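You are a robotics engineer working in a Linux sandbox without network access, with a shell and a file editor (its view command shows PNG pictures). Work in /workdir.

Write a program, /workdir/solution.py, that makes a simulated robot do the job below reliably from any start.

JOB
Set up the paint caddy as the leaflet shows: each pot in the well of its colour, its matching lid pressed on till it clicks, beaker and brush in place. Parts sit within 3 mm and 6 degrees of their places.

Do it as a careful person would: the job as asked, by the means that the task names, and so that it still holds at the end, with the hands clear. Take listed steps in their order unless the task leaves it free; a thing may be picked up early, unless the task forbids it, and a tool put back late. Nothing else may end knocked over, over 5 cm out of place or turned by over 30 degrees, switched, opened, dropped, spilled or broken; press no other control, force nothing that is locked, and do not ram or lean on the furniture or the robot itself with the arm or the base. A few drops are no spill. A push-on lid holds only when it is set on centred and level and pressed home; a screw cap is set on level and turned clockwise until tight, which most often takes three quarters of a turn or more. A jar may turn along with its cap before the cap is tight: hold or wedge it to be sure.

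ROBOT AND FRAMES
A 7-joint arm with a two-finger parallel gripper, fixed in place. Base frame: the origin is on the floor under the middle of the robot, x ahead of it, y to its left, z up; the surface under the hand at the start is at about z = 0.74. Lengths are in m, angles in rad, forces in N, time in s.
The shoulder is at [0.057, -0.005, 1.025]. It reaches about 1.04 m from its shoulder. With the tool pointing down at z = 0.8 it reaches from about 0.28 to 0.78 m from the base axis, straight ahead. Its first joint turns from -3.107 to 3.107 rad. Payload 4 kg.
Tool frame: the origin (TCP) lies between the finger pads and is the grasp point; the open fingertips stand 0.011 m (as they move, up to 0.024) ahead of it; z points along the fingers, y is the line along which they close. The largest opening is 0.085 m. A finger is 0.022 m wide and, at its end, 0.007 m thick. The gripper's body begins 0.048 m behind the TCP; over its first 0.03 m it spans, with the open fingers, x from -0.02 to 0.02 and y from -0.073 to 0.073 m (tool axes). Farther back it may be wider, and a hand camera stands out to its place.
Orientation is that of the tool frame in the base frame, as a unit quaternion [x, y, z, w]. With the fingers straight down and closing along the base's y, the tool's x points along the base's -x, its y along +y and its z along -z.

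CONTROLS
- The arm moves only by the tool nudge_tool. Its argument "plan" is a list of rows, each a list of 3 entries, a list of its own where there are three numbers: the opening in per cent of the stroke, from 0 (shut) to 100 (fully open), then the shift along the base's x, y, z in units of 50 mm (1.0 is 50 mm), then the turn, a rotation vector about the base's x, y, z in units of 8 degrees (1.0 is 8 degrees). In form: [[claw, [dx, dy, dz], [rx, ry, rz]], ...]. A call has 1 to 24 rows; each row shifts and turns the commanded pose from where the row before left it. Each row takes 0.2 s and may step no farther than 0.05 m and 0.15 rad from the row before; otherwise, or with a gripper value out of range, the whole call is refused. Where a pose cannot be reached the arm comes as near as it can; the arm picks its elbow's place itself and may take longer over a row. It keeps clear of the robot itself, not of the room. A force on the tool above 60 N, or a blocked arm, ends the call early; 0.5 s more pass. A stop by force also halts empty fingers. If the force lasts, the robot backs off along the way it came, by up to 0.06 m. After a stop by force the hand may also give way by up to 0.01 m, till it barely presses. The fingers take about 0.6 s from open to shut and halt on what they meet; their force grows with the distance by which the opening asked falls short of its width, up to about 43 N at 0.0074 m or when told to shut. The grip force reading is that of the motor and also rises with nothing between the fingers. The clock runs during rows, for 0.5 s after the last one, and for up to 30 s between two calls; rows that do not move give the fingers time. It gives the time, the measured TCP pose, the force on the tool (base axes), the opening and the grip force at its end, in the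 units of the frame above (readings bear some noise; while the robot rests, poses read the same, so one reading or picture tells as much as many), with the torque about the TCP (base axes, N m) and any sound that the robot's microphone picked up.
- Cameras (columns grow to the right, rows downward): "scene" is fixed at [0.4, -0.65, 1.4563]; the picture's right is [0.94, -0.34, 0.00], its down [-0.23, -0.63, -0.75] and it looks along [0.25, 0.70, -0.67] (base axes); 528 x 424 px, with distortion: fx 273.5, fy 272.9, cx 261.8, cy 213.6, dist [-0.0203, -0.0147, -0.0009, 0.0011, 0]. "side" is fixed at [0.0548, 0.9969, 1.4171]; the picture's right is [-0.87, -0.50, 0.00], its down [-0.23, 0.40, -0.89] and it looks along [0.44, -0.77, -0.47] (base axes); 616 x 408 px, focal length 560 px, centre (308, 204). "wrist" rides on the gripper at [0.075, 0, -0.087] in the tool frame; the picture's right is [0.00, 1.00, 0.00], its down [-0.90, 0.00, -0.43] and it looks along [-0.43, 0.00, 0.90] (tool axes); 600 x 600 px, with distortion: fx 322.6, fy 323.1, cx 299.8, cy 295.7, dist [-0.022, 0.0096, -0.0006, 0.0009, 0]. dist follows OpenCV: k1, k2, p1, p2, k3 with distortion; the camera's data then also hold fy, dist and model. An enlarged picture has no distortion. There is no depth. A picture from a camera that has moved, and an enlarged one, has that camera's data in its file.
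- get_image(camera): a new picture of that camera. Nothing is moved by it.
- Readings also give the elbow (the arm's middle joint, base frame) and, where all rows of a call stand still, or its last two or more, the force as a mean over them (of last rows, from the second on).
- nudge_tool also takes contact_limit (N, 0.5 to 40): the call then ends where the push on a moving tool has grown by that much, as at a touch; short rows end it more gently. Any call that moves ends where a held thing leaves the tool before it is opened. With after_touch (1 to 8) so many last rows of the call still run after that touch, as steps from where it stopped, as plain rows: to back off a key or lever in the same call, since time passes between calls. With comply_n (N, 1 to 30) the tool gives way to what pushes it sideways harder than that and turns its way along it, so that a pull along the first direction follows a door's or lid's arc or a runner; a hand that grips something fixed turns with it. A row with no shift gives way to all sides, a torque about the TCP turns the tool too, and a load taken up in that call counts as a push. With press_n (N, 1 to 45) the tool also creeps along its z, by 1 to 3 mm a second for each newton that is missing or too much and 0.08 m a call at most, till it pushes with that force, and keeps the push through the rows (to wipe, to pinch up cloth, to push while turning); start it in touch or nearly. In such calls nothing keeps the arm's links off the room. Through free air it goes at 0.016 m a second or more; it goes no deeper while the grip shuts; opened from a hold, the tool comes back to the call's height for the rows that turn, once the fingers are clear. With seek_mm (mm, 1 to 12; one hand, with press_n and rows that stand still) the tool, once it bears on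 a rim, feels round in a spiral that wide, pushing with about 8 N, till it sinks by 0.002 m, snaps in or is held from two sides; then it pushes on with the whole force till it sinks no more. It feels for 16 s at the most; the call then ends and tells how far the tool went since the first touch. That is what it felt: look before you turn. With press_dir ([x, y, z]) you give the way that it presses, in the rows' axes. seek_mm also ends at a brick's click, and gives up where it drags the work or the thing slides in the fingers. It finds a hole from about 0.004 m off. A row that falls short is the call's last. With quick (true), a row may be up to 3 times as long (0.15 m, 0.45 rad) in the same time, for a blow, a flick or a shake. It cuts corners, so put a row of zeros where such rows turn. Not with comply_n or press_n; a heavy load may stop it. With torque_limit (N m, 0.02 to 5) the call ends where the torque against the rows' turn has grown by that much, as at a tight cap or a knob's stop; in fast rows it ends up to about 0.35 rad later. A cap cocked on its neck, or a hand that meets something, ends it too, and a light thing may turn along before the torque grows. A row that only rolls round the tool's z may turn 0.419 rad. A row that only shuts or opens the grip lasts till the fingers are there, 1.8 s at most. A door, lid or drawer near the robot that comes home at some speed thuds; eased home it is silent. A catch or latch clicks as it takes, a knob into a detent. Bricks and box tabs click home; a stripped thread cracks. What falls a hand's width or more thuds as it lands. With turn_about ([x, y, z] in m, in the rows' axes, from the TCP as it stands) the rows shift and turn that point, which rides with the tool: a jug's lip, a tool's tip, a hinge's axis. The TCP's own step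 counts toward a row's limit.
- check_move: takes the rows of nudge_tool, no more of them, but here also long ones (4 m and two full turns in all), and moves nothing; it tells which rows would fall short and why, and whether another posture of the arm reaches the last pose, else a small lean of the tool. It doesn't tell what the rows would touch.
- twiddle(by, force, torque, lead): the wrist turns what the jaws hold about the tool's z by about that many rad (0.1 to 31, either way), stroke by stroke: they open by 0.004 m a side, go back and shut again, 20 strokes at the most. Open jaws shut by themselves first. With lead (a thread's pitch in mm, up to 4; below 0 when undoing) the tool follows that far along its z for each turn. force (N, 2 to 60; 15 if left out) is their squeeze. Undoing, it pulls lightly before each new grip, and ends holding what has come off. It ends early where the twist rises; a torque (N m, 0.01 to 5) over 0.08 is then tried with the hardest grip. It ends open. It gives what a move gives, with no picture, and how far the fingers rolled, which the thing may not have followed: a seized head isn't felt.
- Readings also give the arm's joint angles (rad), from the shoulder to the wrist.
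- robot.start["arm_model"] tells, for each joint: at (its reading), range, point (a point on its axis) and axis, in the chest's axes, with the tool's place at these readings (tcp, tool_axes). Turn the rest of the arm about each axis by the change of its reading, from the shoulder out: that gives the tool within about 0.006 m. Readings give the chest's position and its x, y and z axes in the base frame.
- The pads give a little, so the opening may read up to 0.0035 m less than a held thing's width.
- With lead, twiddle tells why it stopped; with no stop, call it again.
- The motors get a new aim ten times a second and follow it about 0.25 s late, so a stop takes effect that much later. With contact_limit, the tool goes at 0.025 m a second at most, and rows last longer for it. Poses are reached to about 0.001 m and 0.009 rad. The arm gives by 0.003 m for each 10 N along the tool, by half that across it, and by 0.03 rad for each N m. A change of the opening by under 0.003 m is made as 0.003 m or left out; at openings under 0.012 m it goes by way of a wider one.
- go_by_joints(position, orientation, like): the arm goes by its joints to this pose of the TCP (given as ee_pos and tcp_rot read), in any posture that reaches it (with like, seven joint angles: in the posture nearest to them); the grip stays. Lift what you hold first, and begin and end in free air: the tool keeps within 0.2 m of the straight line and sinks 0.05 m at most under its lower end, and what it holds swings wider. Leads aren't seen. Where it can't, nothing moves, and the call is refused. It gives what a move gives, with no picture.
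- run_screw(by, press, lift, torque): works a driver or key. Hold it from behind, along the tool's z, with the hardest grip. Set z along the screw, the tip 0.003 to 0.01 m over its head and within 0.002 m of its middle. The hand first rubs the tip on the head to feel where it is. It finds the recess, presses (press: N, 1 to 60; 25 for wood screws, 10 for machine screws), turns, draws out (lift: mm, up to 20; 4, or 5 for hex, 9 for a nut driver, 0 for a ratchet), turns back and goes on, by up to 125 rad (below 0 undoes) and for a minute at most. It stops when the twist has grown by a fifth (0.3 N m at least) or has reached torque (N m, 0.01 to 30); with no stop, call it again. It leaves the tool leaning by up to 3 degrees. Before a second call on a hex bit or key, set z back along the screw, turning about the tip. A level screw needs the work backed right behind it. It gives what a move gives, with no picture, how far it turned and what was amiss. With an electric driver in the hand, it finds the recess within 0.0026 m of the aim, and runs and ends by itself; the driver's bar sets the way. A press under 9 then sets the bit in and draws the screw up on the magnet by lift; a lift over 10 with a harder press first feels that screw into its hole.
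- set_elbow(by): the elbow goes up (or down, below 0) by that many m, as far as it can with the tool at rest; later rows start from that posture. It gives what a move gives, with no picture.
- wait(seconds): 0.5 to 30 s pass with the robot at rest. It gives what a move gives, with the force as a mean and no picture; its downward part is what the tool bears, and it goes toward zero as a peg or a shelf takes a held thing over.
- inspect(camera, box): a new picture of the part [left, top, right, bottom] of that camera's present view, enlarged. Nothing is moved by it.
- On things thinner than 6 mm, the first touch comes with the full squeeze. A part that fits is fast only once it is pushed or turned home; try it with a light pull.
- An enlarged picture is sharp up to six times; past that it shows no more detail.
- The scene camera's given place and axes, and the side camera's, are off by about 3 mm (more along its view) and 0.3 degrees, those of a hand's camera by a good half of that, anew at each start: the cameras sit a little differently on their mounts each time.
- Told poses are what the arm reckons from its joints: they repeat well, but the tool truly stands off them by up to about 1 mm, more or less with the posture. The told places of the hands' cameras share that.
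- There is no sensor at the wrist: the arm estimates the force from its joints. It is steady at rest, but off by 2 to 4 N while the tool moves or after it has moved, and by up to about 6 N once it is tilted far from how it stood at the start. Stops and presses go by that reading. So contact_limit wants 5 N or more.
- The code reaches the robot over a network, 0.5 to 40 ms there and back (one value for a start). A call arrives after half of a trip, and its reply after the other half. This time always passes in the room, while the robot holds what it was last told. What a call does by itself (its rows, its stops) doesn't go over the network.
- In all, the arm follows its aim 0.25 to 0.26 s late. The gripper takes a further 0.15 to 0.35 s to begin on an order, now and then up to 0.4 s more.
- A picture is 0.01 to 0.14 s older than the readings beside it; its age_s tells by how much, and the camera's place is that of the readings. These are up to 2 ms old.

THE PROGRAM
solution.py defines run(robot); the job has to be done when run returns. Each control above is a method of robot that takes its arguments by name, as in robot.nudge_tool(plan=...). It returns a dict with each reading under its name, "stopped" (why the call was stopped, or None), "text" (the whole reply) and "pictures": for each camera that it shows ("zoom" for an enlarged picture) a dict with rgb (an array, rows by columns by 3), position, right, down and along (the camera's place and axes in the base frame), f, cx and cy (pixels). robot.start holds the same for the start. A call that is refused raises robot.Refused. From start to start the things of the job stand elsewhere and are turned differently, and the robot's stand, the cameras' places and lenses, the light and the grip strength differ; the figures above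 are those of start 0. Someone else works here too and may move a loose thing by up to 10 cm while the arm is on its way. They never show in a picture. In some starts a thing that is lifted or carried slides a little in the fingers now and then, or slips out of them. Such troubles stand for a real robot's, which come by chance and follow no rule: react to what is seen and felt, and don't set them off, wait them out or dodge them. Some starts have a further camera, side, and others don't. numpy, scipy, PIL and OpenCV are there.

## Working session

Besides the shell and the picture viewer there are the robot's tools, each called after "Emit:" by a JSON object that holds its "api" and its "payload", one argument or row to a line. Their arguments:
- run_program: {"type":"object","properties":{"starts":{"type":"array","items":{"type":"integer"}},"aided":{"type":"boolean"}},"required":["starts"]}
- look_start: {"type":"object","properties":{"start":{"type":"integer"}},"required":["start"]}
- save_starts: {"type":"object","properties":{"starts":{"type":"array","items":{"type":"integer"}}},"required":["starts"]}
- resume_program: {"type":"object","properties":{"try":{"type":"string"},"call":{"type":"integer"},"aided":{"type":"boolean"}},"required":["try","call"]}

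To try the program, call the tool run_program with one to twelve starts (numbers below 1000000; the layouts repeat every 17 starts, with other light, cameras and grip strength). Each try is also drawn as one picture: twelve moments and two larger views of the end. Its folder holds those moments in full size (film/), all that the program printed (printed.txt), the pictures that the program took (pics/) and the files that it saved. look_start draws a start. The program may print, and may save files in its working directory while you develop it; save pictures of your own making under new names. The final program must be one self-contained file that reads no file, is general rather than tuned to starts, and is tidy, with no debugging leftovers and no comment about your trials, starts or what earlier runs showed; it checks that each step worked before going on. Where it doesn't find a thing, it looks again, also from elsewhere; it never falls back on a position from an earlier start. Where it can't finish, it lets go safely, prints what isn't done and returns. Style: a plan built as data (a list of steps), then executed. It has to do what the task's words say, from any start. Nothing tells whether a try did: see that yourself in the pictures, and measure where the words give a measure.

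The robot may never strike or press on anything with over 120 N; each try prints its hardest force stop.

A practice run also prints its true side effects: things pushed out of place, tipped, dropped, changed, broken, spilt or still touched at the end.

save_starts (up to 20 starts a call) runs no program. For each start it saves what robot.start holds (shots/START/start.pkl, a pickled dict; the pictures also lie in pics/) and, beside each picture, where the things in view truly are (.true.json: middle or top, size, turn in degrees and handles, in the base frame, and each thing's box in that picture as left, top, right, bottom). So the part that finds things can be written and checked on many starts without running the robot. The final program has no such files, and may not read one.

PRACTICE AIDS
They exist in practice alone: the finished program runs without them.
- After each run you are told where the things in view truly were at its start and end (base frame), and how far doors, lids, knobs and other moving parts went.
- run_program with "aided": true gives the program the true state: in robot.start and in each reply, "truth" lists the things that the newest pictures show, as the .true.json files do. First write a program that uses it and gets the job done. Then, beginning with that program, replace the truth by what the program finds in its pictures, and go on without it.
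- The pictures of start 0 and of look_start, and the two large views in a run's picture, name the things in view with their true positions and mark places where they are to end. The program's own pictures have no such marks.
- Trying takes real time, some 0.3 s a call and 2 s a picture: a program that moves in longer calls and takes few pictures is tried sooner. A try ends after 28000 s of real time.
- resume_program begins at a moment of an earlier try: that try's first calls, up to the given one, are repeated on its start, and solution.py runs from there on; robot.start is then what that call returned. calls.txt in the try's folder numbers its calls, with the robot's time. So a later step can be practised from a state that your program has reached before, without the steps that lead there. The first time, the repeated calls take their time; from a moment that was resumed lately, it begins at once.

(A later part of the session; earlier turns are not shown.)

Emit:
{"api": "run_program", "payload": {
  "starts": [0,1,2,3,4,5,6,7,8,9,10,11],
  "aided": true
}}

```text
start 0: the program ran to its end; ended at 33 s after 21 calls; force stops 0; side effects: none; picture: runs/007_start0/film.png
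truly, at the start (base frame, m): paint caddy middle [0.655, 0.029, 0.764], turned 4.0 degrees; turmeric paint pot middle [0.826, 0.257, 0.763], turned -22.0 degrees; paprika paint pot middle [0.454, 0.08, 0.763], turned 21.0 degrees; cinnamon paint pot middle [0.576, 0.218, 0.763], turned -68.0 degrees; spinach paint pot middle [0.577, 0.294, 0.763], turned 24.0 degrees; beetroot paint pot middle [0.388, 0.282, 0.763], turned -164.0 degrees; charcoal paint pot middle [0.655, 0.351, 0.763], turned -145.0 degrees; water beaker middle [0.541, -0.232, 0.771], turned 85.0 degrees; chubby paintbrush middle [0.691, 0.195, 0.747], turned 153.0 degrees; turmeric pot lid middle [0.635, -0.347, 0.747], turned 6.0 degrees; paprika pot lid middle [0.613, -0.163, 0.747], turned -97.0 degrees; cinnamon pot lid middle [0.458, -0.039, 0.747], turned -163.0 degrees; spinach pot lid middle [0.715, -0.181, 0.747], turned -176.0 degrees; beetroot pot lid middle [0.752, -0.289, 0.747], turned -71.0 degrees; charcoal pot lid middle [0.495, -0.384, 0.747], turned 132.0 degrees
truly, at the end (base frame, m): paint caddy middle [0.655, 0.029, 0.764], turned 4.0 degrees; turmeric paint pot middle [0.826, 0.257, 0.763], turned -22.0 degrees; paprika paint pot middle [0.454, 0.08, 0.763], turned 21.0 degrees; cinnamon paint pot middle [0.576, 0.218, 0.763], turned -68.0 degrees; spinach paint pot middle [0.577, 0.294, 0.763], turned 24.0 degrees; beetroot paint pot middle [0.388, 0.282, 0.763], turned -164.0 degrees; charcoal paint pot middle [0.655, 0.351, 0.763], turned -145.0 degrees; water beaker middle [0.541, -0.232, 0.771], turned 85.0 degrees; chubby paintbrush middle [0.691, 0.195, 0.747], turned 153.0 degrees; turmeric pot lid middle [0.635, -0.347, 0.747], turned 6.0 degrees; paprika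 pot lid middle [0.613, -0.163, 0.747], turned -97.0 degrees; cinnamon pot lid middle [0.458, -0.039, 0.747], turned -163.0 degrees; spinach pot lid middle [0.715, -0.181, 0.747], turned -176.0 degrees; beetroot pot lid middle [0.752, -0.289, 0.747], turned -71.0 degrees; charcoal pot lid middle [0.495, -0.384, 0.747], turned 132.0 degrees; leaflet middle [0.965, -0.034, 0.873], turned -90.0 degrees
.105, 1.702, -0.007, 0.97, 0.0]
go [0.4947 0.1165 1.13  ] err [ 0.3334 -0.5686 -0.1   ] [ 0.58  0.26 -0.32] time=12.1 ee_pos=[0.495, 0.1159, 1.1299] tcp_rot=[0.965, 0.123, 0.23, -0.035] contact_force=[-0.3, 0.5, 0.9] gripper_width=0.0852 gripper_force=0.0
[0.394, -0.009, 0.147, 1.705, -0.014, 0.976, 0.01]
go [ 0.4947 -0.1165  1.13  ] err [ 0.7334 -0.9314  0.4   ] [ 0.49 -0.27 -0.48] time=14.1 ee_pos=[0.4954, -0.1174, 1.1304] tcp_rot=[0.963, -0.132, 0.233, 0.027] contact_force=[-0.3, 0.3, 1.6] gripper_width=0.0852 gripper_force=0.1
[0.122, -0.017, 0.391, 1.714, -0.002, 0.97, -0.002]
go [ 0.3782 -0.3182  1.13  ] err [-0.1981 -0.0019 -0.5   ] [ 0.51 -0.29 -0.35] time=16.0 ee_pos=[0.378, -0.3182, 1.1295] tcp_rot=[0.897, -0.376, 0.216, 0.085] contact_force=[-0.4, 0.8, 0.7] gripper_width=0.0852 gripper_force=0.1
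[-0.143, -0.026, 0.642, 1.719, 0.009, 0.974, -0.007]
go [ 0.1765 -0.4347  1.13  ] err [ 0.3314 -0.4334 -0.2   ] [ 0.34 -0.45 -0.34] time=17.9 ee_pos=[0.1768, -0.4351, 1.1298] tcp_rot=[0.769, -0.595, 0.186, 0.138] contact_force=[-1.6, 0.0, 0.2] gripper_width=0.0852 gripper_force=0.1
[-0.291, -0.047, 0.997, 1.723, 0.047, 0.977, -0.037]
go [ 0.4236 -0.2652  1.1   ] err [ 0.6269 -0.2311  0.1   ] [ 0.55 -0.07 -0.36] time=20.8 ee_pos=[0.4242, -0.2654, 1.1001] tcp_rot=[0.939, -0.31, 0.141, 0.042] contact_force=[-1.1, -0.4, 1.2] gripper_width=0.0852 gripper_force=0.1
go [0.6067 0.0266 0.9245] err [-0.2268 -0.0472 -0.3899] [ 0.18 -0.12 -0.59] time=23.5 ee_pos=[0.6065, 0.0266, 0.9241] tcp_rot=[0.997, 0.019, 0.076, -0.003] contact_force=[-1.7, 0.3, 0.3] gripper_width=0.0852 gripper_force=0.1
[0.255, 0.572, 0.335, 1.517, -0.237, 0.939, 0.183]
go [0.6445 0.0762 0.9245] err [ 1.2234  0.6291 -0.1899] [ 0.08 -0.46 -0.33] time=27.0 ee_pos=[0.6457, 0.0768, 0.9243] tcp_rot=[0.776, -0.626, 0.061, 0.044] contact_force=[-1.1, -0.3, 1.1] gripper_width=0.0852 gripper_force=0.0
[0.545, 0.826, 0.726, 1.161, -0.38, 1.279, -1.264]
go [0.6067 0.0266 0.9245] err [ 0.6732 -0.2472 -0.0899] [ 0.16 -0.01 -0.36] time=29.8 ee_pos=[0.6074, 0.0264, 0.9244] tcp_rot=[0.997, 0.021, 0.075, -0.003] contact_force=[-1.2, -0.2, 0.5] gripper_width=0.0852 gripper_force=0.1
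[0.243, 0.572, 0.319, 1.51, -0.227, 0.942, 0.178]
go [ 0.6491 -0.019   0.9245] err [ 0.6863 -0.5293  0.4101] [-0.21  0.16 -0.4 ] time=32.5 ee_pos=[0.6498, -0.0195, 0.9249] tcp_rot=[0.749, 0.658, 0.054, -0.049] contact_force=[-1.2, -0.6, 0.8] gripper_width=0.0852 gripper_force=0.0
[-0.148, 0.761, -0.075, 1.131, -0.101, 1.248, 1.567]

start 1: the program ran to its end; ended at 31 s after 21 calls; force stops 0; side effects: none; picture: runs/007_start1/film.png
truly, at the start (base frame, m): paint caddy middle [0.352, -0.318, 0.764], turned 130.0 degrees; turmeric paint pot middle [0.804, -0.193, 0.763], turned 90.0 degrees; paprika paint pot middle [0.625, -0.251, 0.763], turned 131.0 degrees; cinnamon paint pot middle [0.744, -0.143, 0.763], turned 39.0 degrees; spinach paint pot middle [0.755, -0.011, 0.763], turned 92.0 degrees; beetroot paint pot middle [0.713, -0.23, 0.763], turned 29.0 degrees; charcoal paint pot middle [0.687, -0.359, 0.763], turned 108.0 degrees; water beaker middle [0.182, -0.674, 0.771], turned 40.0 degrees; chubby paintbrush middle [0.445, -0.11, 0.747], turned -167.0 degrees; turmeric pot lid middle [0.226, -0.57, 0.747], turned -82.0 degrees; paprika pot lid middle [0.316, -0.558, 0.747], turned 16.0 degrees; cinnamon pot lid middle [0.615, -0.392, 0.747], turned 92.0 degrees; spinach pot lid middle [0.44, -0.562, 0.747], turned -55.0 degrees; beetroot pot lid middle [0.125, -0.42, 0.747], turned -145.0 degrees; charcoal pot lid middle [0.272, -0.482, 0.747], turned -60.0 degrees
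truly, at the end (base frame, m): paint caddy middle [0.352, -0.318, 0.764], turned 130.0 degrees; turmeric paint pot middle [0.804, -0.193, 0.763], turned 90.0 degrees; paprika paint pot middle [0.625, -0.251, 0.763], turned 131.0 degrees; cinnamon paint pot middle [0.744, -0.143, 0.763], turned 39.0 degrees; spinach paint pot middle [0.755, -0.011, 0.763], turned 92.0 degrees; beetroot paint pot middle [0.713, -0.23, 0.763], turned 29.0 degrees; charcoal paint pot middle [0.687, -0.359, 0.763], turned 108.0 degrees; water beaker middle [0.182, -0.674, 0.771], turned 40.0 degrees; chubby paintbrush middle [0.445, -0.11, 0.747], turned -167.0 degrees; turmeric pot lid middle [0.226, -0.57, 0.747], turned -82.0 degrees; paprika pot lid middle [0.316, -0.558, 0.747], turned 16.0 degrees; cinnamon pot lid middle [0.615, -0.392, 0.747], turned 92.0 degrees; spinach pot lid middle [0.44, -0.562, 0.747], turned -55.0 degrees; beetroot pot lid middle [0.125, -0.42, 0.747], turned -145.0 degrees; charcoal pot lid middle [0.272, -0.482, 0.747], turned -60.0 degrees
5, -0.363, 1.696, 0.002, 0.97, 0.003]
go [ 0.4947 -0.1165  1.13  ] err [-0.0666  0.7686 -0.1   ] [0.28 0.01 0.05] time=9.5 ee_pos=[0.4946, -0.1157, 1.1299] tcp_rot=[0.964, -0.127, 0.231, 0.028] contact_force=[-1.1, 0.0, -2.8] gripper_width=0.0851 gripper_force=0.1
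[-0.848, 0.012, -0.581, 1.688, 0.0, 0.974, 0.005]
go [0.4947 0.1165 1.13  ] err [-0.0666  0.6314 -0.7   ] [-0.01  0.05 -0.22] time=11.4 ee_pos=[0.4946, 0.1171, 1.1293] tcp_rot=[0.964, 0.125, 0.231, -0.03] contact_force=[-1.7, -1.4, -3.2] gripper_width=0.0851 gripper_force=0.0
[-0.536, 0.023, -0.805, 1.684, 0.023, 0.972, -0.016]
go [0.3782 0.3182 1.13  ] err [-0.4981  0.4019 -0.7   ] [ 0.11 -0.   -0.09] time=13.4 ee_pos=[0.3777, 0.3186, 1.1293] tcp_rot=[0.898, 0.371, 0.216, -0.09] contact_force=[-0.4, -0.4, -2.1] gripper_width=0.0851 gripper_force=0.0
[-0.358, 0.049, -1.173, 1.681, 0.066, 0.969, -0.045]
go [0.1765 0.4347 1.13  ] err [-0.2686  0.1334 -1.    ] [ 0.08  0.14 -0.26] time=15.4 ee_pos=[0.1762, 0.4348, 1.129] tcp_rot=[0.773, 0.59, 0.185, -0.143] contact_force=[-1.7, -1.5, -1.8] gripper_width=0.0851 gripper_force=0.1
[0.016, 0.103, -1.384, 1.679, 0.155, 0.976, -0.126]
go [0.497  0.1072 1.1   ] err [-0.2485  0.3149 -0.5   ] [ 0.19 -0.16 -0.28] time=19.3 ee_pos=[0.4968, 0.1075, 1.0995] tcp_rot=[0.982, 0.116, 0.15, -0.019] contact_force=[-0.3, 0.1, 0.1] gripper_width=0.0851 gripper_force=0.0
go [ 0.3193 -0.2824  0.9245] err [ 0.2885 -0.5991 -0.6899] [ 0.09 -0.09  0.13] time=23.2 ee_pos=[0.3196, -0.283, 0.9238] tcp_rot=[0.913, -0.4, 0.069, 0.029] contact_force=[-1.1, 2.6, -0.7] gripper_width=0.0851 gripper_force=0.1
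[-0.993, 0.246, -0.19, 2.037, 0.07, 0.714, -0.065]
go [ 0.3815 -0.2797  0.9245] err [-0.1252 -0.4636  0.1101] [-0.09 -0.33 -0.07] time=25.9 ee_pos=[0.3814, -0.2802, 0.9246] tcp_rot=[-0.439, 0.895, -0.035, -0.065] contact_force=[-1.4, 1.0, 0.0] gripper_width=0.0851 gripper_force=0.0
[-0.511, 0.407, 0.14, 1.777, 0.112, 0.962, -1.655]
go [ 0.3193 -0.2824  0.9245] err [ 0.5885 -0.1991 -0.3899] [0.23 0.23 0.17] time=28.6 ee_pos=[0.3199, -0.2826, 0.9241] tcp_rot=[0.914, -0.4, 0.066, 0.029] contact_force=[-0.1, -0.4, -0.7] gripper_width=0.0851 gripper_force=0.0
[-0.97, 0.246, -0.168, 2.03, 0.065, 0.724, -0.061]
go [ 0.3114 -0.3442  0.9245] err [-0.1629 -0.4378 -0.8899] [-0.01 -0.01 -0.05] time=31.4 ee_pos=[0.3112, -0.3446, 0.9236] tcp_rot=[0.957, 0.281, 0.072, -0.021] contact_force=[-0.5, 2.5, -0.2] gripper_width=0.0851 gripper_force=0.1
[-1.44, 0.476, -0.555, 1.756, 0.115, 0.965, 1.443]

start 2: the program ran to its end; ended at 37 s after 21 calls; force stops 0; side effects: none; picture: runs/007_start2/film.png
truly, at the start (base frame, m): paint caddy middle [0.434, -0.489, 0.764], turned 54.0 degrees; turmeric paint pot middle [0.633, -0.378, 0.763], turned 64.0 degrees; paprika paint pot middle [0.348, -0.356, 0.763], turned -21.0 degrees; cinnamon paint pot middle [0.643, -0.162, 0.763], turned -57.0 degrees; spinach paint pot middle [0.447, -0.157, 0.763], turned 130.0 degrees; beetroot paint pot middle [0.531, -0.129, 0.763], turned 46.0 degrees; charcoal paint pot middle [0.586, -0.231, 0.763], turned 31.0 degrees; water beaker middle [0.266, -0.423, 0.771], turned -38.0 degrees; chubby paintbrush middle [0.786, -0.11, 0.747], turned -147.0 degrees; turmeric pot lid middle [0.395, -0.301, 0.747], turned 120.0 degrees; paprika pot lid middle [0.292, -0.661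, 0.747], turned -1.0 degrees; cinnamon pot lid middle [0.329, -0.729, 0.747], turned 72.0 degrees; spinach pot lid middle [0.081, -0.435, 0.747], turned -132.0 degrees; beetroot pot lid middle [0.075, -0.626, 0.747], turned 172.0 degrees; charcoal pot lid middle [0.194, -0.392, 0.747], turned 8.0 degrees
truly, at the end (base frame, m): paint caddy middle [0.434, -0.489, 0.764], turned 54.0 degrees; turmeric paint pot middle [0.633, -0.378, 0.763], turned 64.0 degrees; paprika paint pot middle [0.348, -0.356, 0.763], turned -21.0 degrees; cinnamon paint pot middle [0.643, -0.162, 0.763], turned -57.0 degrees; spinach paint pot middle [0.447, -0.157, 0.763], turned 130.0 degrees; beetroot paint pot middle [0.531, -0.129, 0.763], turned 46.0 degrees; charcoal paint pot middle [0.586, -0.231, 0.763], turned 31.0 degrees; water beaker middle [0.266, -0.423, 0.771], turned -38.0 degrees; chubby paintbrush middle [0.786, -0.11, 0.747], turned -147.0 degrees; turmeric pot lid middle [0.395, -0.301, 0.747], turned 120.0 degrees; paprika pot lid middle [0.292, -0.661, 0.747], turned -1.0 degrees; cinnamon pot lid middle [0.329, -0.729, 0.747], turned 72.0 degrees; spinach pot lid middle [0.081, -0.435, 0.747], turned -132.0 degrees; beetroot pot lid middle [0.075, -0.626, 0.747], turned 172.0 degrees; charcoal pot lid middle [0.194, -0.392, 0.747], turned 8.0 degrees; leaflet middle [0.755, -0.562, 0.873], turned -149.0 degrees
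-0.075, 1.703, 0.0, 0.972, 0.002]
go [ 0.4947 -0.1165  1.13  ] err [-0.2666  0.4686 -0.1   ] [ 0.27 -0.1   0.06] time=14.2 ee_pos=[0.4944, -0.116, 1.1299] tcp_rot=[0.964, -0.127, 0.232, 0.028] contact_force=[0.0, 1.0, -0.3] gripper_width=0.0851 gripper_force=0.1
[-0.581, 0.003, -0.311, 1.695, -0.01, 0.974, 0.012]
go [0.4947 0.1165 1.13  ] err [-0.5666  0.0314 -0.6   ] [ 0.33 -0.38  0.08] time=16.2 ee_pos=[0.4941, 0.1165, 1.1294] tcp_rot=[0.963, 0.127, 0.235, -0.033] contact_force=[-0.1, -0.3, 2.0] gripper_width=0.0851 gripper_force=0.1
[-0.293, 0.005, -0.546, 1.698, -0.007, 0.962, 0.014]
go [0.3782 0.3182 1.13  ] err [-0.6981  0.9019  0.1   ] [ 0.26 -0.06 -0.07] time=18.1 ee_pos=[0.3775, 0.3191, 1.1301] tcp_rot=[0.898, 0.371, 0.217, -0.091] contact_force=[-0.6, 0.9, 1.1] gripper_width=0.0851 gripper_force=0.0
[-0.005, 0.017, -0.794, 1.686, 0.016, 0.969, -0.009]
go [0.1765 0.4347 1.13  ] err [-0.2686 -0.0666  0.4   ] [0.18 0.29 0.12] time=20.1 ee_pos=[0.1762, 0.4346, 1.1304] tcp_rot=[0.771, 0.592, 0.184, -0.145] contact_force=[-0.5, 0.2, 0.9] gripper_width=0.0851 gripper_force=0.0
[0.152, 0.049, -1.182, 1.679, 0.056, 0.972, -0.031]
go [0.5014 0.0874 1.1   ] err [-0.0224  1.3572 -0.3   ] [ 0.3  -0.12 -0.02] time=23.9 ee_pos=[0.5014, 0.0888, 1.0997] tcp_rot=[0.984, 0.096, 0.15, -0.017] contact_force=[-0.3, 0.1, 1.2] gripper_width=0.0851 gripper_force=0.1
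go [ 0.4046 -0.4506  0.9245] err [-0.5387 -0.1895  0.1101] [-0.19 -0.13  0.33] time=28.4 ee_pos=[0.4041, -0.4508, 0.9246] tcp_rot=[0.895, -0.439, 0.069, 0.034] contact_force=[0.1, 0.4, 0.5] gripper_width=0.0851 gripper_force=0.1
[-0.942, 0.604, -0.033, 1.433, 0.021, 0.951, -0.005]
go [ 0.4668 -0.4535  0.9245] err [-0.1405 -0.459  -0.1899] [-0.3   0.18  0.38] time=31.4 ee_pos=[0.4667, -0.454, 0.9243] tcp_rot=[-0.402, 0.912, -0.032, -0.071] contact_force=[-0.7, 0.4, 0.1] gripper_width=0.0851 gripper_force=0.1
[-0.583, 0.82, 0.405, 1.052, -0.145, 1.29, -1.408]
go [ 0.4046 -0.4506  0.9245] err [-0.9387  0.1105  0.2101] [ 0.03 -0.25 -0.01] time=34.4 ee_pos=[0.4037, -0.4505, 0.9247] tcp_rot=[0.894, -0.442, 0.069, 0.032] contact_force=[0.3, 1.0, 0.3] gripper_width=0.0851 gripper_force=0.0
[-0.923, 0.602, 0.002, 1.431, -0.005, 0.955, 0.009]
go [ 0.3912 -0.5114  0.9245] err [ 0.0214 -0.2909  0.1101] [ 0.07 -0.25 -0.  ] time=37.1 ee_pos=[0.3912, -0.5117, 0.9246] tcp_rot=[0.968, 0.238, 0.075, -0.018] contact_force=[0.3, 0.9, 0.6] gripper_width=0.0851 gripper_force=0.0
[-1.253, 0.848, -0.415, 1.025, 0.162, 1.299, 1.412]

start 3: the program ran to its end; ended at 32 s after 21 calls; force stops 0; side effects: none; picture: runs/007_start3/film.png
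truly, at the start (base frame, m): paint caddy middle [0.495, 0.053, 0.764], turned -168.0 degrees; turmeric paint pot middle [0.738, 0.435, 0.763], turned 58.0 degrees; paprika paint pot middle [0.695, 0.234, 0.763], turned 10.0 degrees; cinnamon paint pot middle [0.639, 0.438, 0.763], turned -106.0 degrees; spinach paint pot middle [0.491, 0.213, 0.763], turned 27.0 degrees; beetroot paint pot middle [0.526, 0.282, 0.763], turned -97.0 degrees; charcoal paint pot middle [0.731, 0.168, 0.763], turned 154.0 degrees; water beaker middle [0.74, -0.107, 0.771], turned 99.0 degrees; chubby paintbrush middle [0.412, 0.44, 0.747], turned -145.0 degrees; turmeric pot lid middle [0.747, -0.021, 0.747], turned 15.0 degrees; paprika pot lid middle [0.521, -0.281, 0.747], turned -135.0 degrees; cinnamon pot lid middle [0.689, 0.095, 0.747], turned 63.0 degrees; spinach pot lid middle [0.666, -0.117, 0.747], turned 58.0 degrees; beetroot pot lid middle [0.41, -0.099, 0.747], turned 89.0 degrees; charcoal pot lid middle [0.568, -0.127, 0.747], turned -60.0 degrees
truly, at the end (base frame, m): paint caddy middle [0.495, 0.053, 0.764], turned -168.0 degrees; turmeric paint pot middle [0.738, 0.435, 0.763], turned 58.0 degrees; paprika paint pot middle [0.695, 0.234, 0.763], turned 10.0 degrees; cinnamon paint pot middle [0.639, 0.438, 0.763], turned -106.0 degrees; spinach paint pot middle [0.491, 0.213, 0.763], turned 27.0 degrees; beetroot paint pot middle [0.526, 0.282, 0.763], turned -97.0 degrees; charcoal paint pot middle [0.731, 0.168, 0.763], turned 154.0 degrees; water beaker middle [0.74, -0.107, 0.771], turned 99.0 degrees; chubby paintbrush middle [0.412, 0.44, 0.747], turned -145.0 degrees; turmeric pot lid middle [0.747, -0.021, 0.747], turned 15.0 degrees; paprika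 pot lid middle [0.521, -0.281, 0.747], turned -135.0 degrees; cinnamon pot lid middle [0.689, 0.095, 0.747], turned 63.0 degrees; spinach pot lid middle [0.666, -0.117, 0.747], turned 58.0 degrees; beetroot pot lid middle [0.41, -0.099, 0.747], turned 89.0 degrees; charcoal pot lid middle [0.568, -0.127, 0.747], turned -60.0 degrees; leaflet middle [0.895, 0.055, 0.873], turned -88.0 degrees
-0.01, 0.106, 1.71, -0.01, 0.969, 0.009]
go [0.4947 0.1165 1.13  ] err [ 0.2334 -0.3686 -0.8   ] [ 0.34 -0.02 -0.15] time=11.7 ee_pos=[0.4949, 0.1161, 1.1292] tcp_rot=[0.964, 0.125, 0.232, -0.033] contact_force=[-1.6, 1.1, -2.7] gripper_width=0.0851 gripper_force=0.0
[0.599, -0.016, 0.342, 1.716, -0.002, 0.969, 0.002]
go [ 0.4947 -0.1165  1.13  ] err [-0.2666 -0.9314 -0.7   ] [ 0.4  -0.37 -0.14] time=13.6 ee_pos=[0.4944, -0.1174, 1.1293] tcp_rot=[0.963, -0.129, 0.234, 0.027] contact_force=[-1.4, 2.4, -2.8] gripper_width=0.0851 gripper_force=0.0
[0.314, -0.028, 0.578, 1.724, 0.007, 0.965, -0.003]
go [ 0.3782 -0.3182  1.13  ] err [-0.7981 -0.2019 -0.5   ] [-0.   -0.17 -0.08] time=15.6 ee_pos=[0.3774, -0.3184, 1.1295] tcp_rot=[0.898, -0.373, 0.217, 0.089] contact_force=[-0.7, 1.3, -1.8] gripper_width=0.0851 gripper_force=0.0
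[0.045, -0.042, 0.815, 1.73, 0.038, 0.967, -0.026]
go [ 0.1765 -0.4347  1.13  ] err [-0.4686 -0.1334 -0.2   ] [ 0.24 -0.31 -0.04] time=17.5 ee_pos=[0.176, -0.4348, 1.1298] tcp_rot=[0.771, -0.593, 0.186, 0.139] contact_force=[-0.3, 0.6, -0.2] gripper_width=0.0851 gripper_force=0.0
[-0.209, -0.063, 1.065, 1.728, 0.072, 0.974, -0.052]
go [ 0.4329 -0.2518  1.1   ] err [-0.0497 -0.3895 -0.3   ] [ 0.11 -0.19 -0.54] time=20.4 ee_pos=[0.4329, -0.2522, 1.0997] tcp_rot=[0.944, -0.294, 0.144, 0.043] contact_force=[-1.3, 1.0, -2.5] gripper_width=0.0851 gripper_force=0.0
go [0.447  0.0472 0.9245] err [0.3757 0.3453 0.4101] [ 0.2  -0.01 -0.38] time=23.7 ee_pos=[0.4474, 0.0475, 0.9249] tcp_rot=[0.996, 0.057, 0.075, -0.006] contact_force=[-0.5, 2.2, -2.0] gripper_width=0.0851 gripper_force=0.0
[0.471, 0.255, 0.433, 2.032, -0.175, 0.735, 0.178]
go [0.4811 0.0993 0.9245] err [ 1.2146 -0.6841  0.0101] [-0.05 -0.25 -0.41] time=26.7 ee_pos=[0.4823, 0.0986, 0.9245] tcp_rot=[0.798, -0.598, 0.062, 0.044] contact_force=[-0.5, 1.1, 0.4] gripper_width=0.0851 gripper_force=0.1
[0.89, 0.508, 0.813, 1.772, -0.253, 0.993, -1.297]
go [0.447  0.0472 0.9245] err [ 1.1757 -0.3547  0.0101] [ 0.21 -0.24 -0.38] time=29.6 ee_pos=[0.4482, 0.0468, 0.9245] tcp_rot=[0.995, 0.057, 0.077, -0.006] contact_force=[0.0, 1.9, -0.9] gripper_width=0.0851 gripper_force=0.0
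[0.45, 0.251, 0.41, 2.037, -0.168, 0.724, 0.173]
go [0.4926 0.0047 0.9245] err [0.794  0.0712 0.1101] [ 0.09  0.15 -0.32] time=32.4 ee_pos=[0.4934, 0.0048, 0.9246] tcp_rot=[0.724, 0.685, 0.054, -0.053] contact_force=[-1.7, 1.9, -2.7] gripper_width=0.0851 gripper_force=0.1
[-0.044, 0.424, 0.08, 1.747, -0.22, 0.993, 1.752]

start 4: the program ran to its end; ended at 32 s after 21 calls; force stops 0; side effects: none; picture: runs/007_start4/film.png
truly, at the start (base frame, m): paint caddy middle [0.572, 0.156, 0.764], turned -91.0 degrees; turmeric paint pot middle [0.51, 0.391, 0.763], turned -162.0 degrees; paprika paint pot middle [0.761, 0.418, 0.763], turned -31.0 degrees; cinnamon paint pot middle [0.616, 0.355, 0.763], turned 109.0 degrees; spinach paint pot middle [0.456, 0.524, 0.763], turned -172.0 degrees; beetroot paint pot middle [0.308, 0.314, 0.763], turned 17.0 degrees; charcoal paint pot middle [0.683, 0.364, 0.763], turned -26.0 degrees; water beaker middle [0.746, 0.236, 0.771], turned 161.0 degrees; chubby paintbrush middle [0.699, 0.575, 0.747], turned 22.0 degrees; turmeric pot lid middle [0.54, -0.137, 0.747], turned 40.0 degrees; paprika pot lid middle [0.725, 0.074, 0.747], turned -152.0 degrees; cinnamon pot lid middle [0.672, -0.109, 0.747], turned -179.0 degrees; spinach pot lid middle [0.727, -0.25, 0.747], turned 114.0 degrees; beetroot pot lid middle [0.423, 0.005, 0.747], turned 32.0 degrees; charcoal pot lid middle [0.433, -0.075, 0.747], turned 140.0 degrees
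truly, at the end (base frame, m): paint caddy middle [0.572, 0.156, 0.764], turned -91.0 degrees; turmeric paint pot middle [0.51, 0.391, 0.763], turned -162.0 degrees; paprika paint pot middle [0.761, 0.418, 0.763], turned -31.0 degrees; cinnamon paint pot middle [0.616, 0.355, 0.763], turned 109.0 degrees; spinach paint pot middle [0.456, 0.524, 0.763], turned -172.0 degrees; beetroot paint pot middle [0.308, 0.314, 0.763], turned 17.0 degrees; charcoal paint pot middle [0.683, 0.364, 0.763], turned -26.0 degrees; water beaker middle [0.746, 0.236, 0.771], turned 161.0 degrees; chubby paintbrush middle [0.699, 0.575, 0.747], turned 22.0 degrees; turmeric pot lid middle [0.54, -0.137, 0.747], turned 40.0 degrees; paprika pot lid middle [0.725, 0.074, 0.747], turned -152.0 degrees; cinnamon pot lid middle [0.672, -0.109, 0.747], turned -179.0 degrees; spinach pot lid middle [0.727, -0.25, 0.747], turned 114.0 degrees; beetroot pot lid middle [0.423, 0.005, 0.747], turned 32.0 degrees; charcoal pot lid middle [0.433, -0.075, 0.747], turned 140.0 degrees; leaflet middle [0.914, 0.122, 0.873], turned -84.0 degrees
0.169, 1.705, -0.005, 0.977, 0.005]
go [0.4947 0.1165 1.13  ] err [-0.3666 -0.2686 -0.7   ] [0.13 0.32 0.04] time=11.0 ee_pos=[0.4943, 0.1162, 1.1293] tcp_rot=[0.965, 0.127, 0.229, -0.032] contact_force=[-1.3, -0.5, -0.4] gripper_width=0.0851 gripper_force=0.0
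[0.66, -0.014, 0.401, 1.712, 0.0, 0.977, 0.007]
go [ 0.4947 -0.1165  1.13  ] err [-0.5666 -0.3314 -0.9   ] [ 0.03  0.27 -0.25] time=12.9 ee_pos=[0.4941, -0.1168, 1.1291] tcp_rot=[0.964, -0.129, 0.229, 0.031] contact_force=[-0.7, 0.1, -0.4] gripper_width=0.0851 gripper_force=0.1
[0.374, -0.024, 0.628, 1.719, 0.024, 0.977, -0.017]
go [ 0.3782 -0.3182  1.13  ] err [-1.0981 -0.1019 -0.6   ] [ 0.12 -0.01 -0.35] time=14.9 ee_pos=[0.3771, -0.3183, 1.1294] tcp_rot=[0.897, -0.375, 0.215, 0.089] contact_force=[-0.2, -2.0, 0.1] gripper_width=0.0851 gripper_force=0.0
[0.101, -0.044, 0.866, 1.726, 0.047, 0.972, -0.037]
go [ 0.1765 -0.4347  1.13  ] err [-0.4686  0.0666 -0.3   ] [ 0.24 -0.17 -0.17] time=16.8 ee_pos=[0.176, -0.4346, 1.1297] tcp_rot=[0.771, -0.594, 0.185, 0.14] contact_force=[-0.2, -1.8, 0.3] gripper_width=0.0851 gripper_force=0.1
[-0.093, -0.079, 1.159, 1.728, 0.106, 0.979, -0.084]
go [ 0.4535 -0.2184  1.1   ] err [-0.0747 -0.1479  0.4   ] [ 0.18  0.26 -0.36] time=19.9 ee_pos=[0.4534, -0.2185, 1.1004] tcp_rot=[0.957, -0.251, 0.142, 0.037] contact_force=[0.3, -1.4, -1.0] gripper_width=0.0851 gripper_force=0.0
go [0.5258 0.1419 0.9245] err [ 0.1322  0.1864 -1.0899] [-0.37  0.19 -0.14] time=22.8 ee_pos=[0.5259, 0.1421, 0.9234] tcp_rot=[0.987, 0.146, 0.072, -0.008] contact_force=[-0.9, -1.2, -0.7] gripper_width=0.0851 gripper_force=0.1
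[0.552, 0.456, 0.365, 1.726, -0.215, 0.852, 0.194]
go [0.5503 0.1992 0.9245] err [-0.3607  0.1348 -0.0899] [ 0.09  0.04 -0.25] time=26.3 ee_pos=[0.5499, 0.1993, 0.9244] tcp_rot=[0.848, -0.525, 0.063, 0.039] contact_force=[0.1, -1.8, -1.6] gripper_width=0.0851 gripper_force=0.0
[0.922, 0.716, 0.812, 1.424, -0.382, 1.173, -1.216]
go [0.5258 0.1419 0.9245] err [ 0.7322  0.4864 -0.5899] [-0.14  0.23 -0.24] time=29.0 ee_pos=[0.5265, 0.1424, 0.9239] tcp_rot=[0.987, 0.145, 0.072, -0.01] contact_force=[-0.5, -0.6, 0.1] gripper_width=0.0851 gripper_force=0.0
[0.552, 0.454, 0.367, 1.726, -0.22, 0.852, 0.194]
go [0.578  0.108  0.9245] err [ 0.4765  0.3537 -0.5899] [-0.22 -0.14 -0.02] time=31.7 ee_pos=[0.5785, 0.1084, 0.9239] tcp_rot=[0.66, 0.748, 0.049, -0.054] contact_force=[-1.0, 0.3, -0.5] gripper_width=0.0851 gripper_force=0.0
[0.094, 0.621, -0.042, 1.401, -0.136, 1.121, 1.628]

start 5: the program ran to its end; ended at 32 s after 21 calls; force stops 0; side effects: none; picture: runs/007_start5/film.png
truly, at the start (base frame, m): paint caddy middle [0.505, 0.12, 0.764], turned 3.0 degrees; turmeric paint pot middle [0.558, 0.52, 0.763], turned -31.0 degrees; paprika paint pot middle [0.738, 0.236, 0.763], turned 157.0 degrees; cinnamon paint pot middle [0.63, 0.311, 0.763], turned 135.0 degrees; spinach paint pot middle [0.557, 0.341, 0.763], turned 45.0 degrees; beetroot paint pot middle [0.598, 0.409, 0.763], turned 59.0 degrees; charcoal paint pot middle [0.397, 0.26, 0.763], turned -76.0 degrees; water beaker middle [0.659, -0.394, 0.771], turned 107.0 degrees; chubby paintbrush middle [0.471, 0.345, 0.747], turned -102.0 degrees; turmeric pot lid middle [0.448, -0.378, 0.747], turned -73.0 degrees; paprika pot lid middle [0.496, -0.019, 0.747], turned -106.0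 degrees; cinnamon pot lid middle [0.675, -0.193, 0.747], turned -57.0 degrees; spinach pot lid middle [0.708, -0.066, 0.747], turned -144.0 degrees; beetroot pot lid middle [0.492, -0.171, 0.747], turned -129.0 degrees; charcoal pot lid middle [0.599, -0.055, 0.747], turned -105.0 degrees
truly, at the end (base frame, m): paint caddy middle [0.505, 0.12, 0.764], turned 3.0 degrees; turmeric paint pot middle [0.558, 0.52, 0.763], turned -31.0 degrees; paprika paint pot middle [0.738, 0.236, 0.763], turned 157.0 degrees; cinnamon paint pot middle [0.63, 0.311, 0.763], turned 135.0 degrees; spinach paint pot middle [0.557, 0.341, 0.763], turned 45.0 degrees; beetroot paint pot middle [0.598, 0.409, 0.763], turned 59.0 degrees; charcoal paint pot middle [0.397, 0.26, 0.763], turned -76.0 degrees; water beaker middle [0.659, -0.394, 0.771], turned 107.0 degrees; chubby paintbrush middle [0.471, 0.345, 0.747], turned -102.0 degrees; turmeric pot lid middle [0.448, -0.378, 0.747], turned -73.0 degrees; paprika pot lid middle [0.496, -0.019, 0.747], turned -106.0 degrees; cinnamon pot lid middle [0.675, -0.193, 0.747], turned -57.0 degrees; spinach pot lid middle [0.708, -0.066, 0.747], turned -144.0 degrees; beetroot pot lid middle [0.492, -0.171, 0.747], turned -129.0 degrees; charcoal pot lid middle [0.599, -0.055, 0.747], turned -105.0 degrees; leaflet middle [0.898, 0.158, 0.873], turned -94.0 degrees
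ripper_force=0.1
[-0.756, -0.003, 0.03, 1.7, 0.003, 0.977, 0.0]
go [ 0.4947 -0.1165  1.13  ] err [-0.4666  0.3686 -0.2   ] [-0.42  0.22  0.11] time=13.0 ee_pos=[0.4942, -0.1161, 1.1298] tcp_rot=[0.964, -0.125, 0.23, 0.034] contact_force=[2.3, -1.3, 2.0] gripper_width=0.0853 gripper_force=0.0
[-0.476, 0.002, -0.215, 1.696, 0.007, 0.976, 0.0]
go [0.4947 0.1165 1.13  ] err [-0.2666  0.1314  0.    ] [-0.49 -0.13 -0.11] time=15.0 ee_pos=[0.4944, 0.1166, 1.13] tcp_rot=[0.964, 0.127, 0.232, -0.026] contact_force=[4.3, 1.9, 1.7] gripper_width=0.0853 gripper_force=0.2
[-0.194, 0.007, -0.459, 1.691, 0.016, 0.974, -0.01]
go [0.3782 0.3182 1.13  ] err [-0.6981 -0.1981 -0.4   ] [-0.44  0.04 -0.  ] time=17.0 ee_pos=[0.3775, 0.318, 1.1296] tcp_rot=[0.899, 0.373, 0.214, -0.086] contact_force=[2.4, -1.9, 0.5] gripper_width=0.0853 gripper_force=0.1
[0.086, 0.019, -0.707, 1.682, 0.024, 0.979, -0.014]
go [0.1765 0.4347 1.13  ] err [0.0314 0.2334 0.    ] [-0.3  -0.32 -0.22] time=19.0 ee_pos=[0.1765, 0.4349, 1.13] tcp_rot=[0.772, 0.591, 0.186, -0.138] contact_force=[1.3, -0.4, -1.0] gripper_width=0.0853 gripper_force=0.0
[0.37, 0.033, -0.962, 1.677, 0.051, 0.977, -0.035]
go [0.3779 0.3185 1.1   ] err [ 0.7563 -1.0522 -0.2   ] [-0.17  0.32  0.01] time=20.8 ee_pos=[0.3787, 0.3174, 1.0998] tcp_rot=[0.914, 0.379, 0.135, -0.057] contact_force=[3.0, 0.2, 1.7] gripper_width=0.0853 gripper_force=0.0
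go [0.4583 0.1074 0.9245] err [-0.8364 -1.4165  0.2101] [-0.22  0.01  0.1 ] time=23.1 ee_pos=[0.4575, 0.106, 0.9247] tcp_rot=[0.989, 0.132, 0.074, -0.008] contact_force=[2.5, -0.7, 0.4] gripper_width=0.0853 gripper_force=0.1
[-0.162, 0.346, -0.545, 1.943, 0.278, 0.77, -0.265]
go [0.4847 0.1638 0.9245] err [-0.2684 -1.2459  0.4101] [0.   0.17 0.25] time=25.9 ee_pos=[0.4844, 0.1626, 0.9249] tcp_rot=[0.842, -0.535, 0.062, 0.041] contact_force=[2.2, -0.4, 2.0] gripper_width=0.0853 gripper_force=0.1
[0.382, 0.473, -0.117, 1.669, 0.236, 1.026, -1.745]
go [0.4583 0.1074 0.9245] err [-0.7364 -0.9165  0.4101] [-0.13  0.13  0.23] time=28.7 ee_pos=[0.4576, 0.1065, 0.9249] tcp_rot=[0.988, 0.133, 0.073, -0.009] contact_force=[1.6, -0.6, 0.5] gripper_width=0.0853 gripper_force=0.1
[-0.15, 0.342, -0.527, 1.941, 0.262, 0.771, -0.248]
go [0.5095 0.0719 0.9245] err [-0.6691 -1.3766  0.1101] [-0.06 -0.17  0.13] time=31.5 ee_pos=[0.5088, 0.0705, 0.9246] tcp_rot=[0.671, 0.738, 0.051, -0.054] contact_force=[2.1, 0.0, 3.6] gripper_width=0.0853 gripper_force=0.1
[-0.527, 0.654, -0.939, 1.656, 0.424, 1.063, 1.168]

start 6: the program ran to its end; ended at 31 s after 21 calls; force stops 0; side effects: none; picture: runs/007_start6/film.png
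truly, at the start (base frame, m): paint caddy middle [0.47, -0.399, 0.764], turned -135.0 degrees; turmeric paint pot middle [0.561, -0.51, 0.763], turned 47.0 degrees; paprika paint pot middle [0.512, -0.573, 0.763], turned 93.0 degrees; cinnamon paint pot middle [0.661, -0.395, 0.763], turned 97.0 degrees; spinach paint pot middle [0.414, -0.237, 0.763], turned 130.0 degrees; beetroot paint pot middle [0.607, -0.002, 0.763], turned 66.0 degrees; charcoal paint pot middle [0.581, -0.233, 0.763], turned -30.0 degrees; water beaker middle [0.451, -0.646, 0.771], turned -163.0 degrees; chubby paintbrush middle [0.777, -0.149, 0.747], turned 131.0 degrees; turmeric pot lid middle [0.167, -0.374, 0.747], turned -23.0 degrees; paprika pot lid middle [0.302, -0.704, 0.747], turned 115.0 degrees; cinnamon pot lid middle [0.239, -0.479, 0.747], turned -88.0 degrees; spinach pot lid middle [0.147, -0.606, 0.747], turned -95.0 degrees; beetroot pot lid middle [0.3, -0.324, 0.747], turned -170.0 degrees; charcoal pot lid middle [0.2, -0.7, 0.747], turned -23.0 degrees
truly, at the end (base frame, m): paint caddy middle [0.47, -0.399, 0.764], turned -135.0 degrees; turmeric paint pot middle [0.561, -0.51, 0.763], turned 47.0 degrees; paprika paint pot middle [0.512, -0.573, 0.763], turned 93.0 degrees; cinnamon paint pot middle [0.661, -0.395, 0.763], turned 97.0 degrees; spinach paint pot middle [0.414, -0.237, 0.763], turned 130.0 degrees; beetroot paint pot middle [0.607, -0.002, 0.763], turned 66.0 degrees; charcoal paint pot middle [0.581, -0.233, 0.763], turned -30.0 degrees; water beaker middle [0.451, -0.646, 0.771], turned -163.0 degrees; chubby paintbrush middle [0.777, -0.149, 0.747], turned 131.0 degrees; turmeric pot lid middle [0.167, -0.374, 0.747], turned -23.0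 degrees; paprika pot lid middle [0.302, -0.704, 0.747], turned 115.0 degrees; cinnamon pot lid middle [0.239, -0.479, 0.747], turned -88.0 degrees; spinach pot lid middle [0.147, -0.606, 0.747], turned -95.0 degrees; beetroot pot lid middle [0.3, -0.324, 0.747], turned -170.0 degrees; charcoal pot lid middle [0.2, -0.7, 0.747], turned -23.0 degrees; leaflet middle [0.741, -0.609, 0.873], turned -141.0 degrees
1.698, 0.003, 0.972, 0.005]
go [ 0.4947 -0.1165  1.13  ] err [ 0.1334  0.0686 -0.4   ] [0.03 0.04 0.11] time=10.4 ee_pos=[0.4948, -0.1164, 1.1296] tcp_rot=[0.964, -0.126, 0.231, 0.03] contact_force=[-1.3, 0.9, -0.8] gripper_width=0.0851 gripper_force=0.1
[-0.682, 0.007, -0.414, 1.693, -0.002, 0.97, 0.01]
go [0.4947 0.1165 1.13  ] err [-0.0666  0.3314 -0.5   ] [-0.02  0.16  0.25] time=12.3 ee_pos=[0.4946, 0.1168, 1.1295] tcp_rot=[0.964, 0.129, 0.23, -0.031] contact_force=[-0.6, 0.4, -2.0] gripper_width=0.0851 gripper_force=0.0
[-0.384, 0.017, -0.648, 1.684, 0.01, 0.976, 0.0]
go [0.3782 0.3182 1.13  ] err [ 0.0019 -0.0981 -0.1   ] [-0.   -0.44  0.08] time=14.3 ee_pos=[0.3782, 0.3181, 1.1299] tcp_rot=[0.897, 0.373, 0.219, -0.088] contact_force=[-0.1, -1.5, -1.2] gripper_width=0.0851 gripper_force=0.0
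[-0.096, 0.021, -0.885, 1.688, 0.023, 0.965, -0.005]
go [0.1765 0.4347 1.13  ] err [-0.2686 -0.2666  0.3   ] [ 0.09 -0.41  0.28] time=16.2 ee_pos=[0.1762, 0.4344, 1.1303] tcp_rot=[0.769, 0.594, 0.188, -0.141] contact_force=[-0.6, -1.1, -1.5] gripper_width=0.0851 gripper_force=0.1
[0.199, 0.04, -1.133, 1.682, 0.054, 0.969, -0.028]
go [0.4939 0.1194 1.1   ] err [-0.1648 -1.3208 -0.1   ] [0.18 0.15 0.21] time=19.2 ee_pos=[0.4937, 0.1181, 1.0999] tcp_rot=[0.98, 0.134, 0.147, -0.022] contact_force=[-2.0, -0.6, -1.3] gripper_width=0.0851 gripper_force=0.1
go [ 0.4354 -0.3653  0.9245] err [-1.0637 -0.907   0.2101] [-0.01 -0.07  0.05] time=22.6 ee_pos=[0.4343, -0.3662, 0.9247] tcp_rot=[0.924, -0.375, 0.07, 0.028] contact_force=[-0.6, 1.2, -1.6] gripper_width=0.0851 gripper_force=0.2
[-0.836, 0.518, -0.089, 1.588, 0.059, 0.887, -0.044]
go [ 0.4973 -0.3591  0.9245] err [-0.1296 -0.7614  0.1101] [ 0.02 -0.02  0.29] time=25.4 ee_pos=[0.4972, -0.3599, 0.9246] tcp_rot=[-0.467, 0.881, -0.035, -0.066] contact_force=[-1.1, -0.3, 0.5] gripper_width=0.0851 gripper_force=0.0
[-0.438, 0.71, 0.328, 1.253, -0.068, 1.192, -1.456]
go [ 0.4354 -0.3653  0.9245] err [-0.9637 -1.607   0.7101] [-0.19  0.14  0.28] time=28.1 ee_pos=[0.4344, -0.3669, 0.9252] tcp_rot=[0.925, -0.373, 0.069, 0.03] contact_force=[-1.2, -0.3, -1.2] gripper_width=0.0851 gripper_force=0.1
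[-0.826, 0.517, -0.077, 1.588, 0.058, 0.887, -0.038]
go [ 0.4309 -0.4274  0.9245] err [-0.6964 -1.4968  0.0101] [-0.07 -0.23  0.1 ] time=30.9 ee_pos=[0.4302, -0.4289, 0.9245] tcp_rot=[0.948, 0.309, 0.073, -0.022] contact_force=[-2.1, 0.2, -0.9] gripper_width=0.0851 gripper_force=0.1
[-1.199, 0.761, -0.506, 1.232, 0.202, 1.199, 1.379]

start 7: the program ran to its end; ended at 32 s after 21 calls; force stops 0; side effects: none; picture: runs/007_start7/film.png
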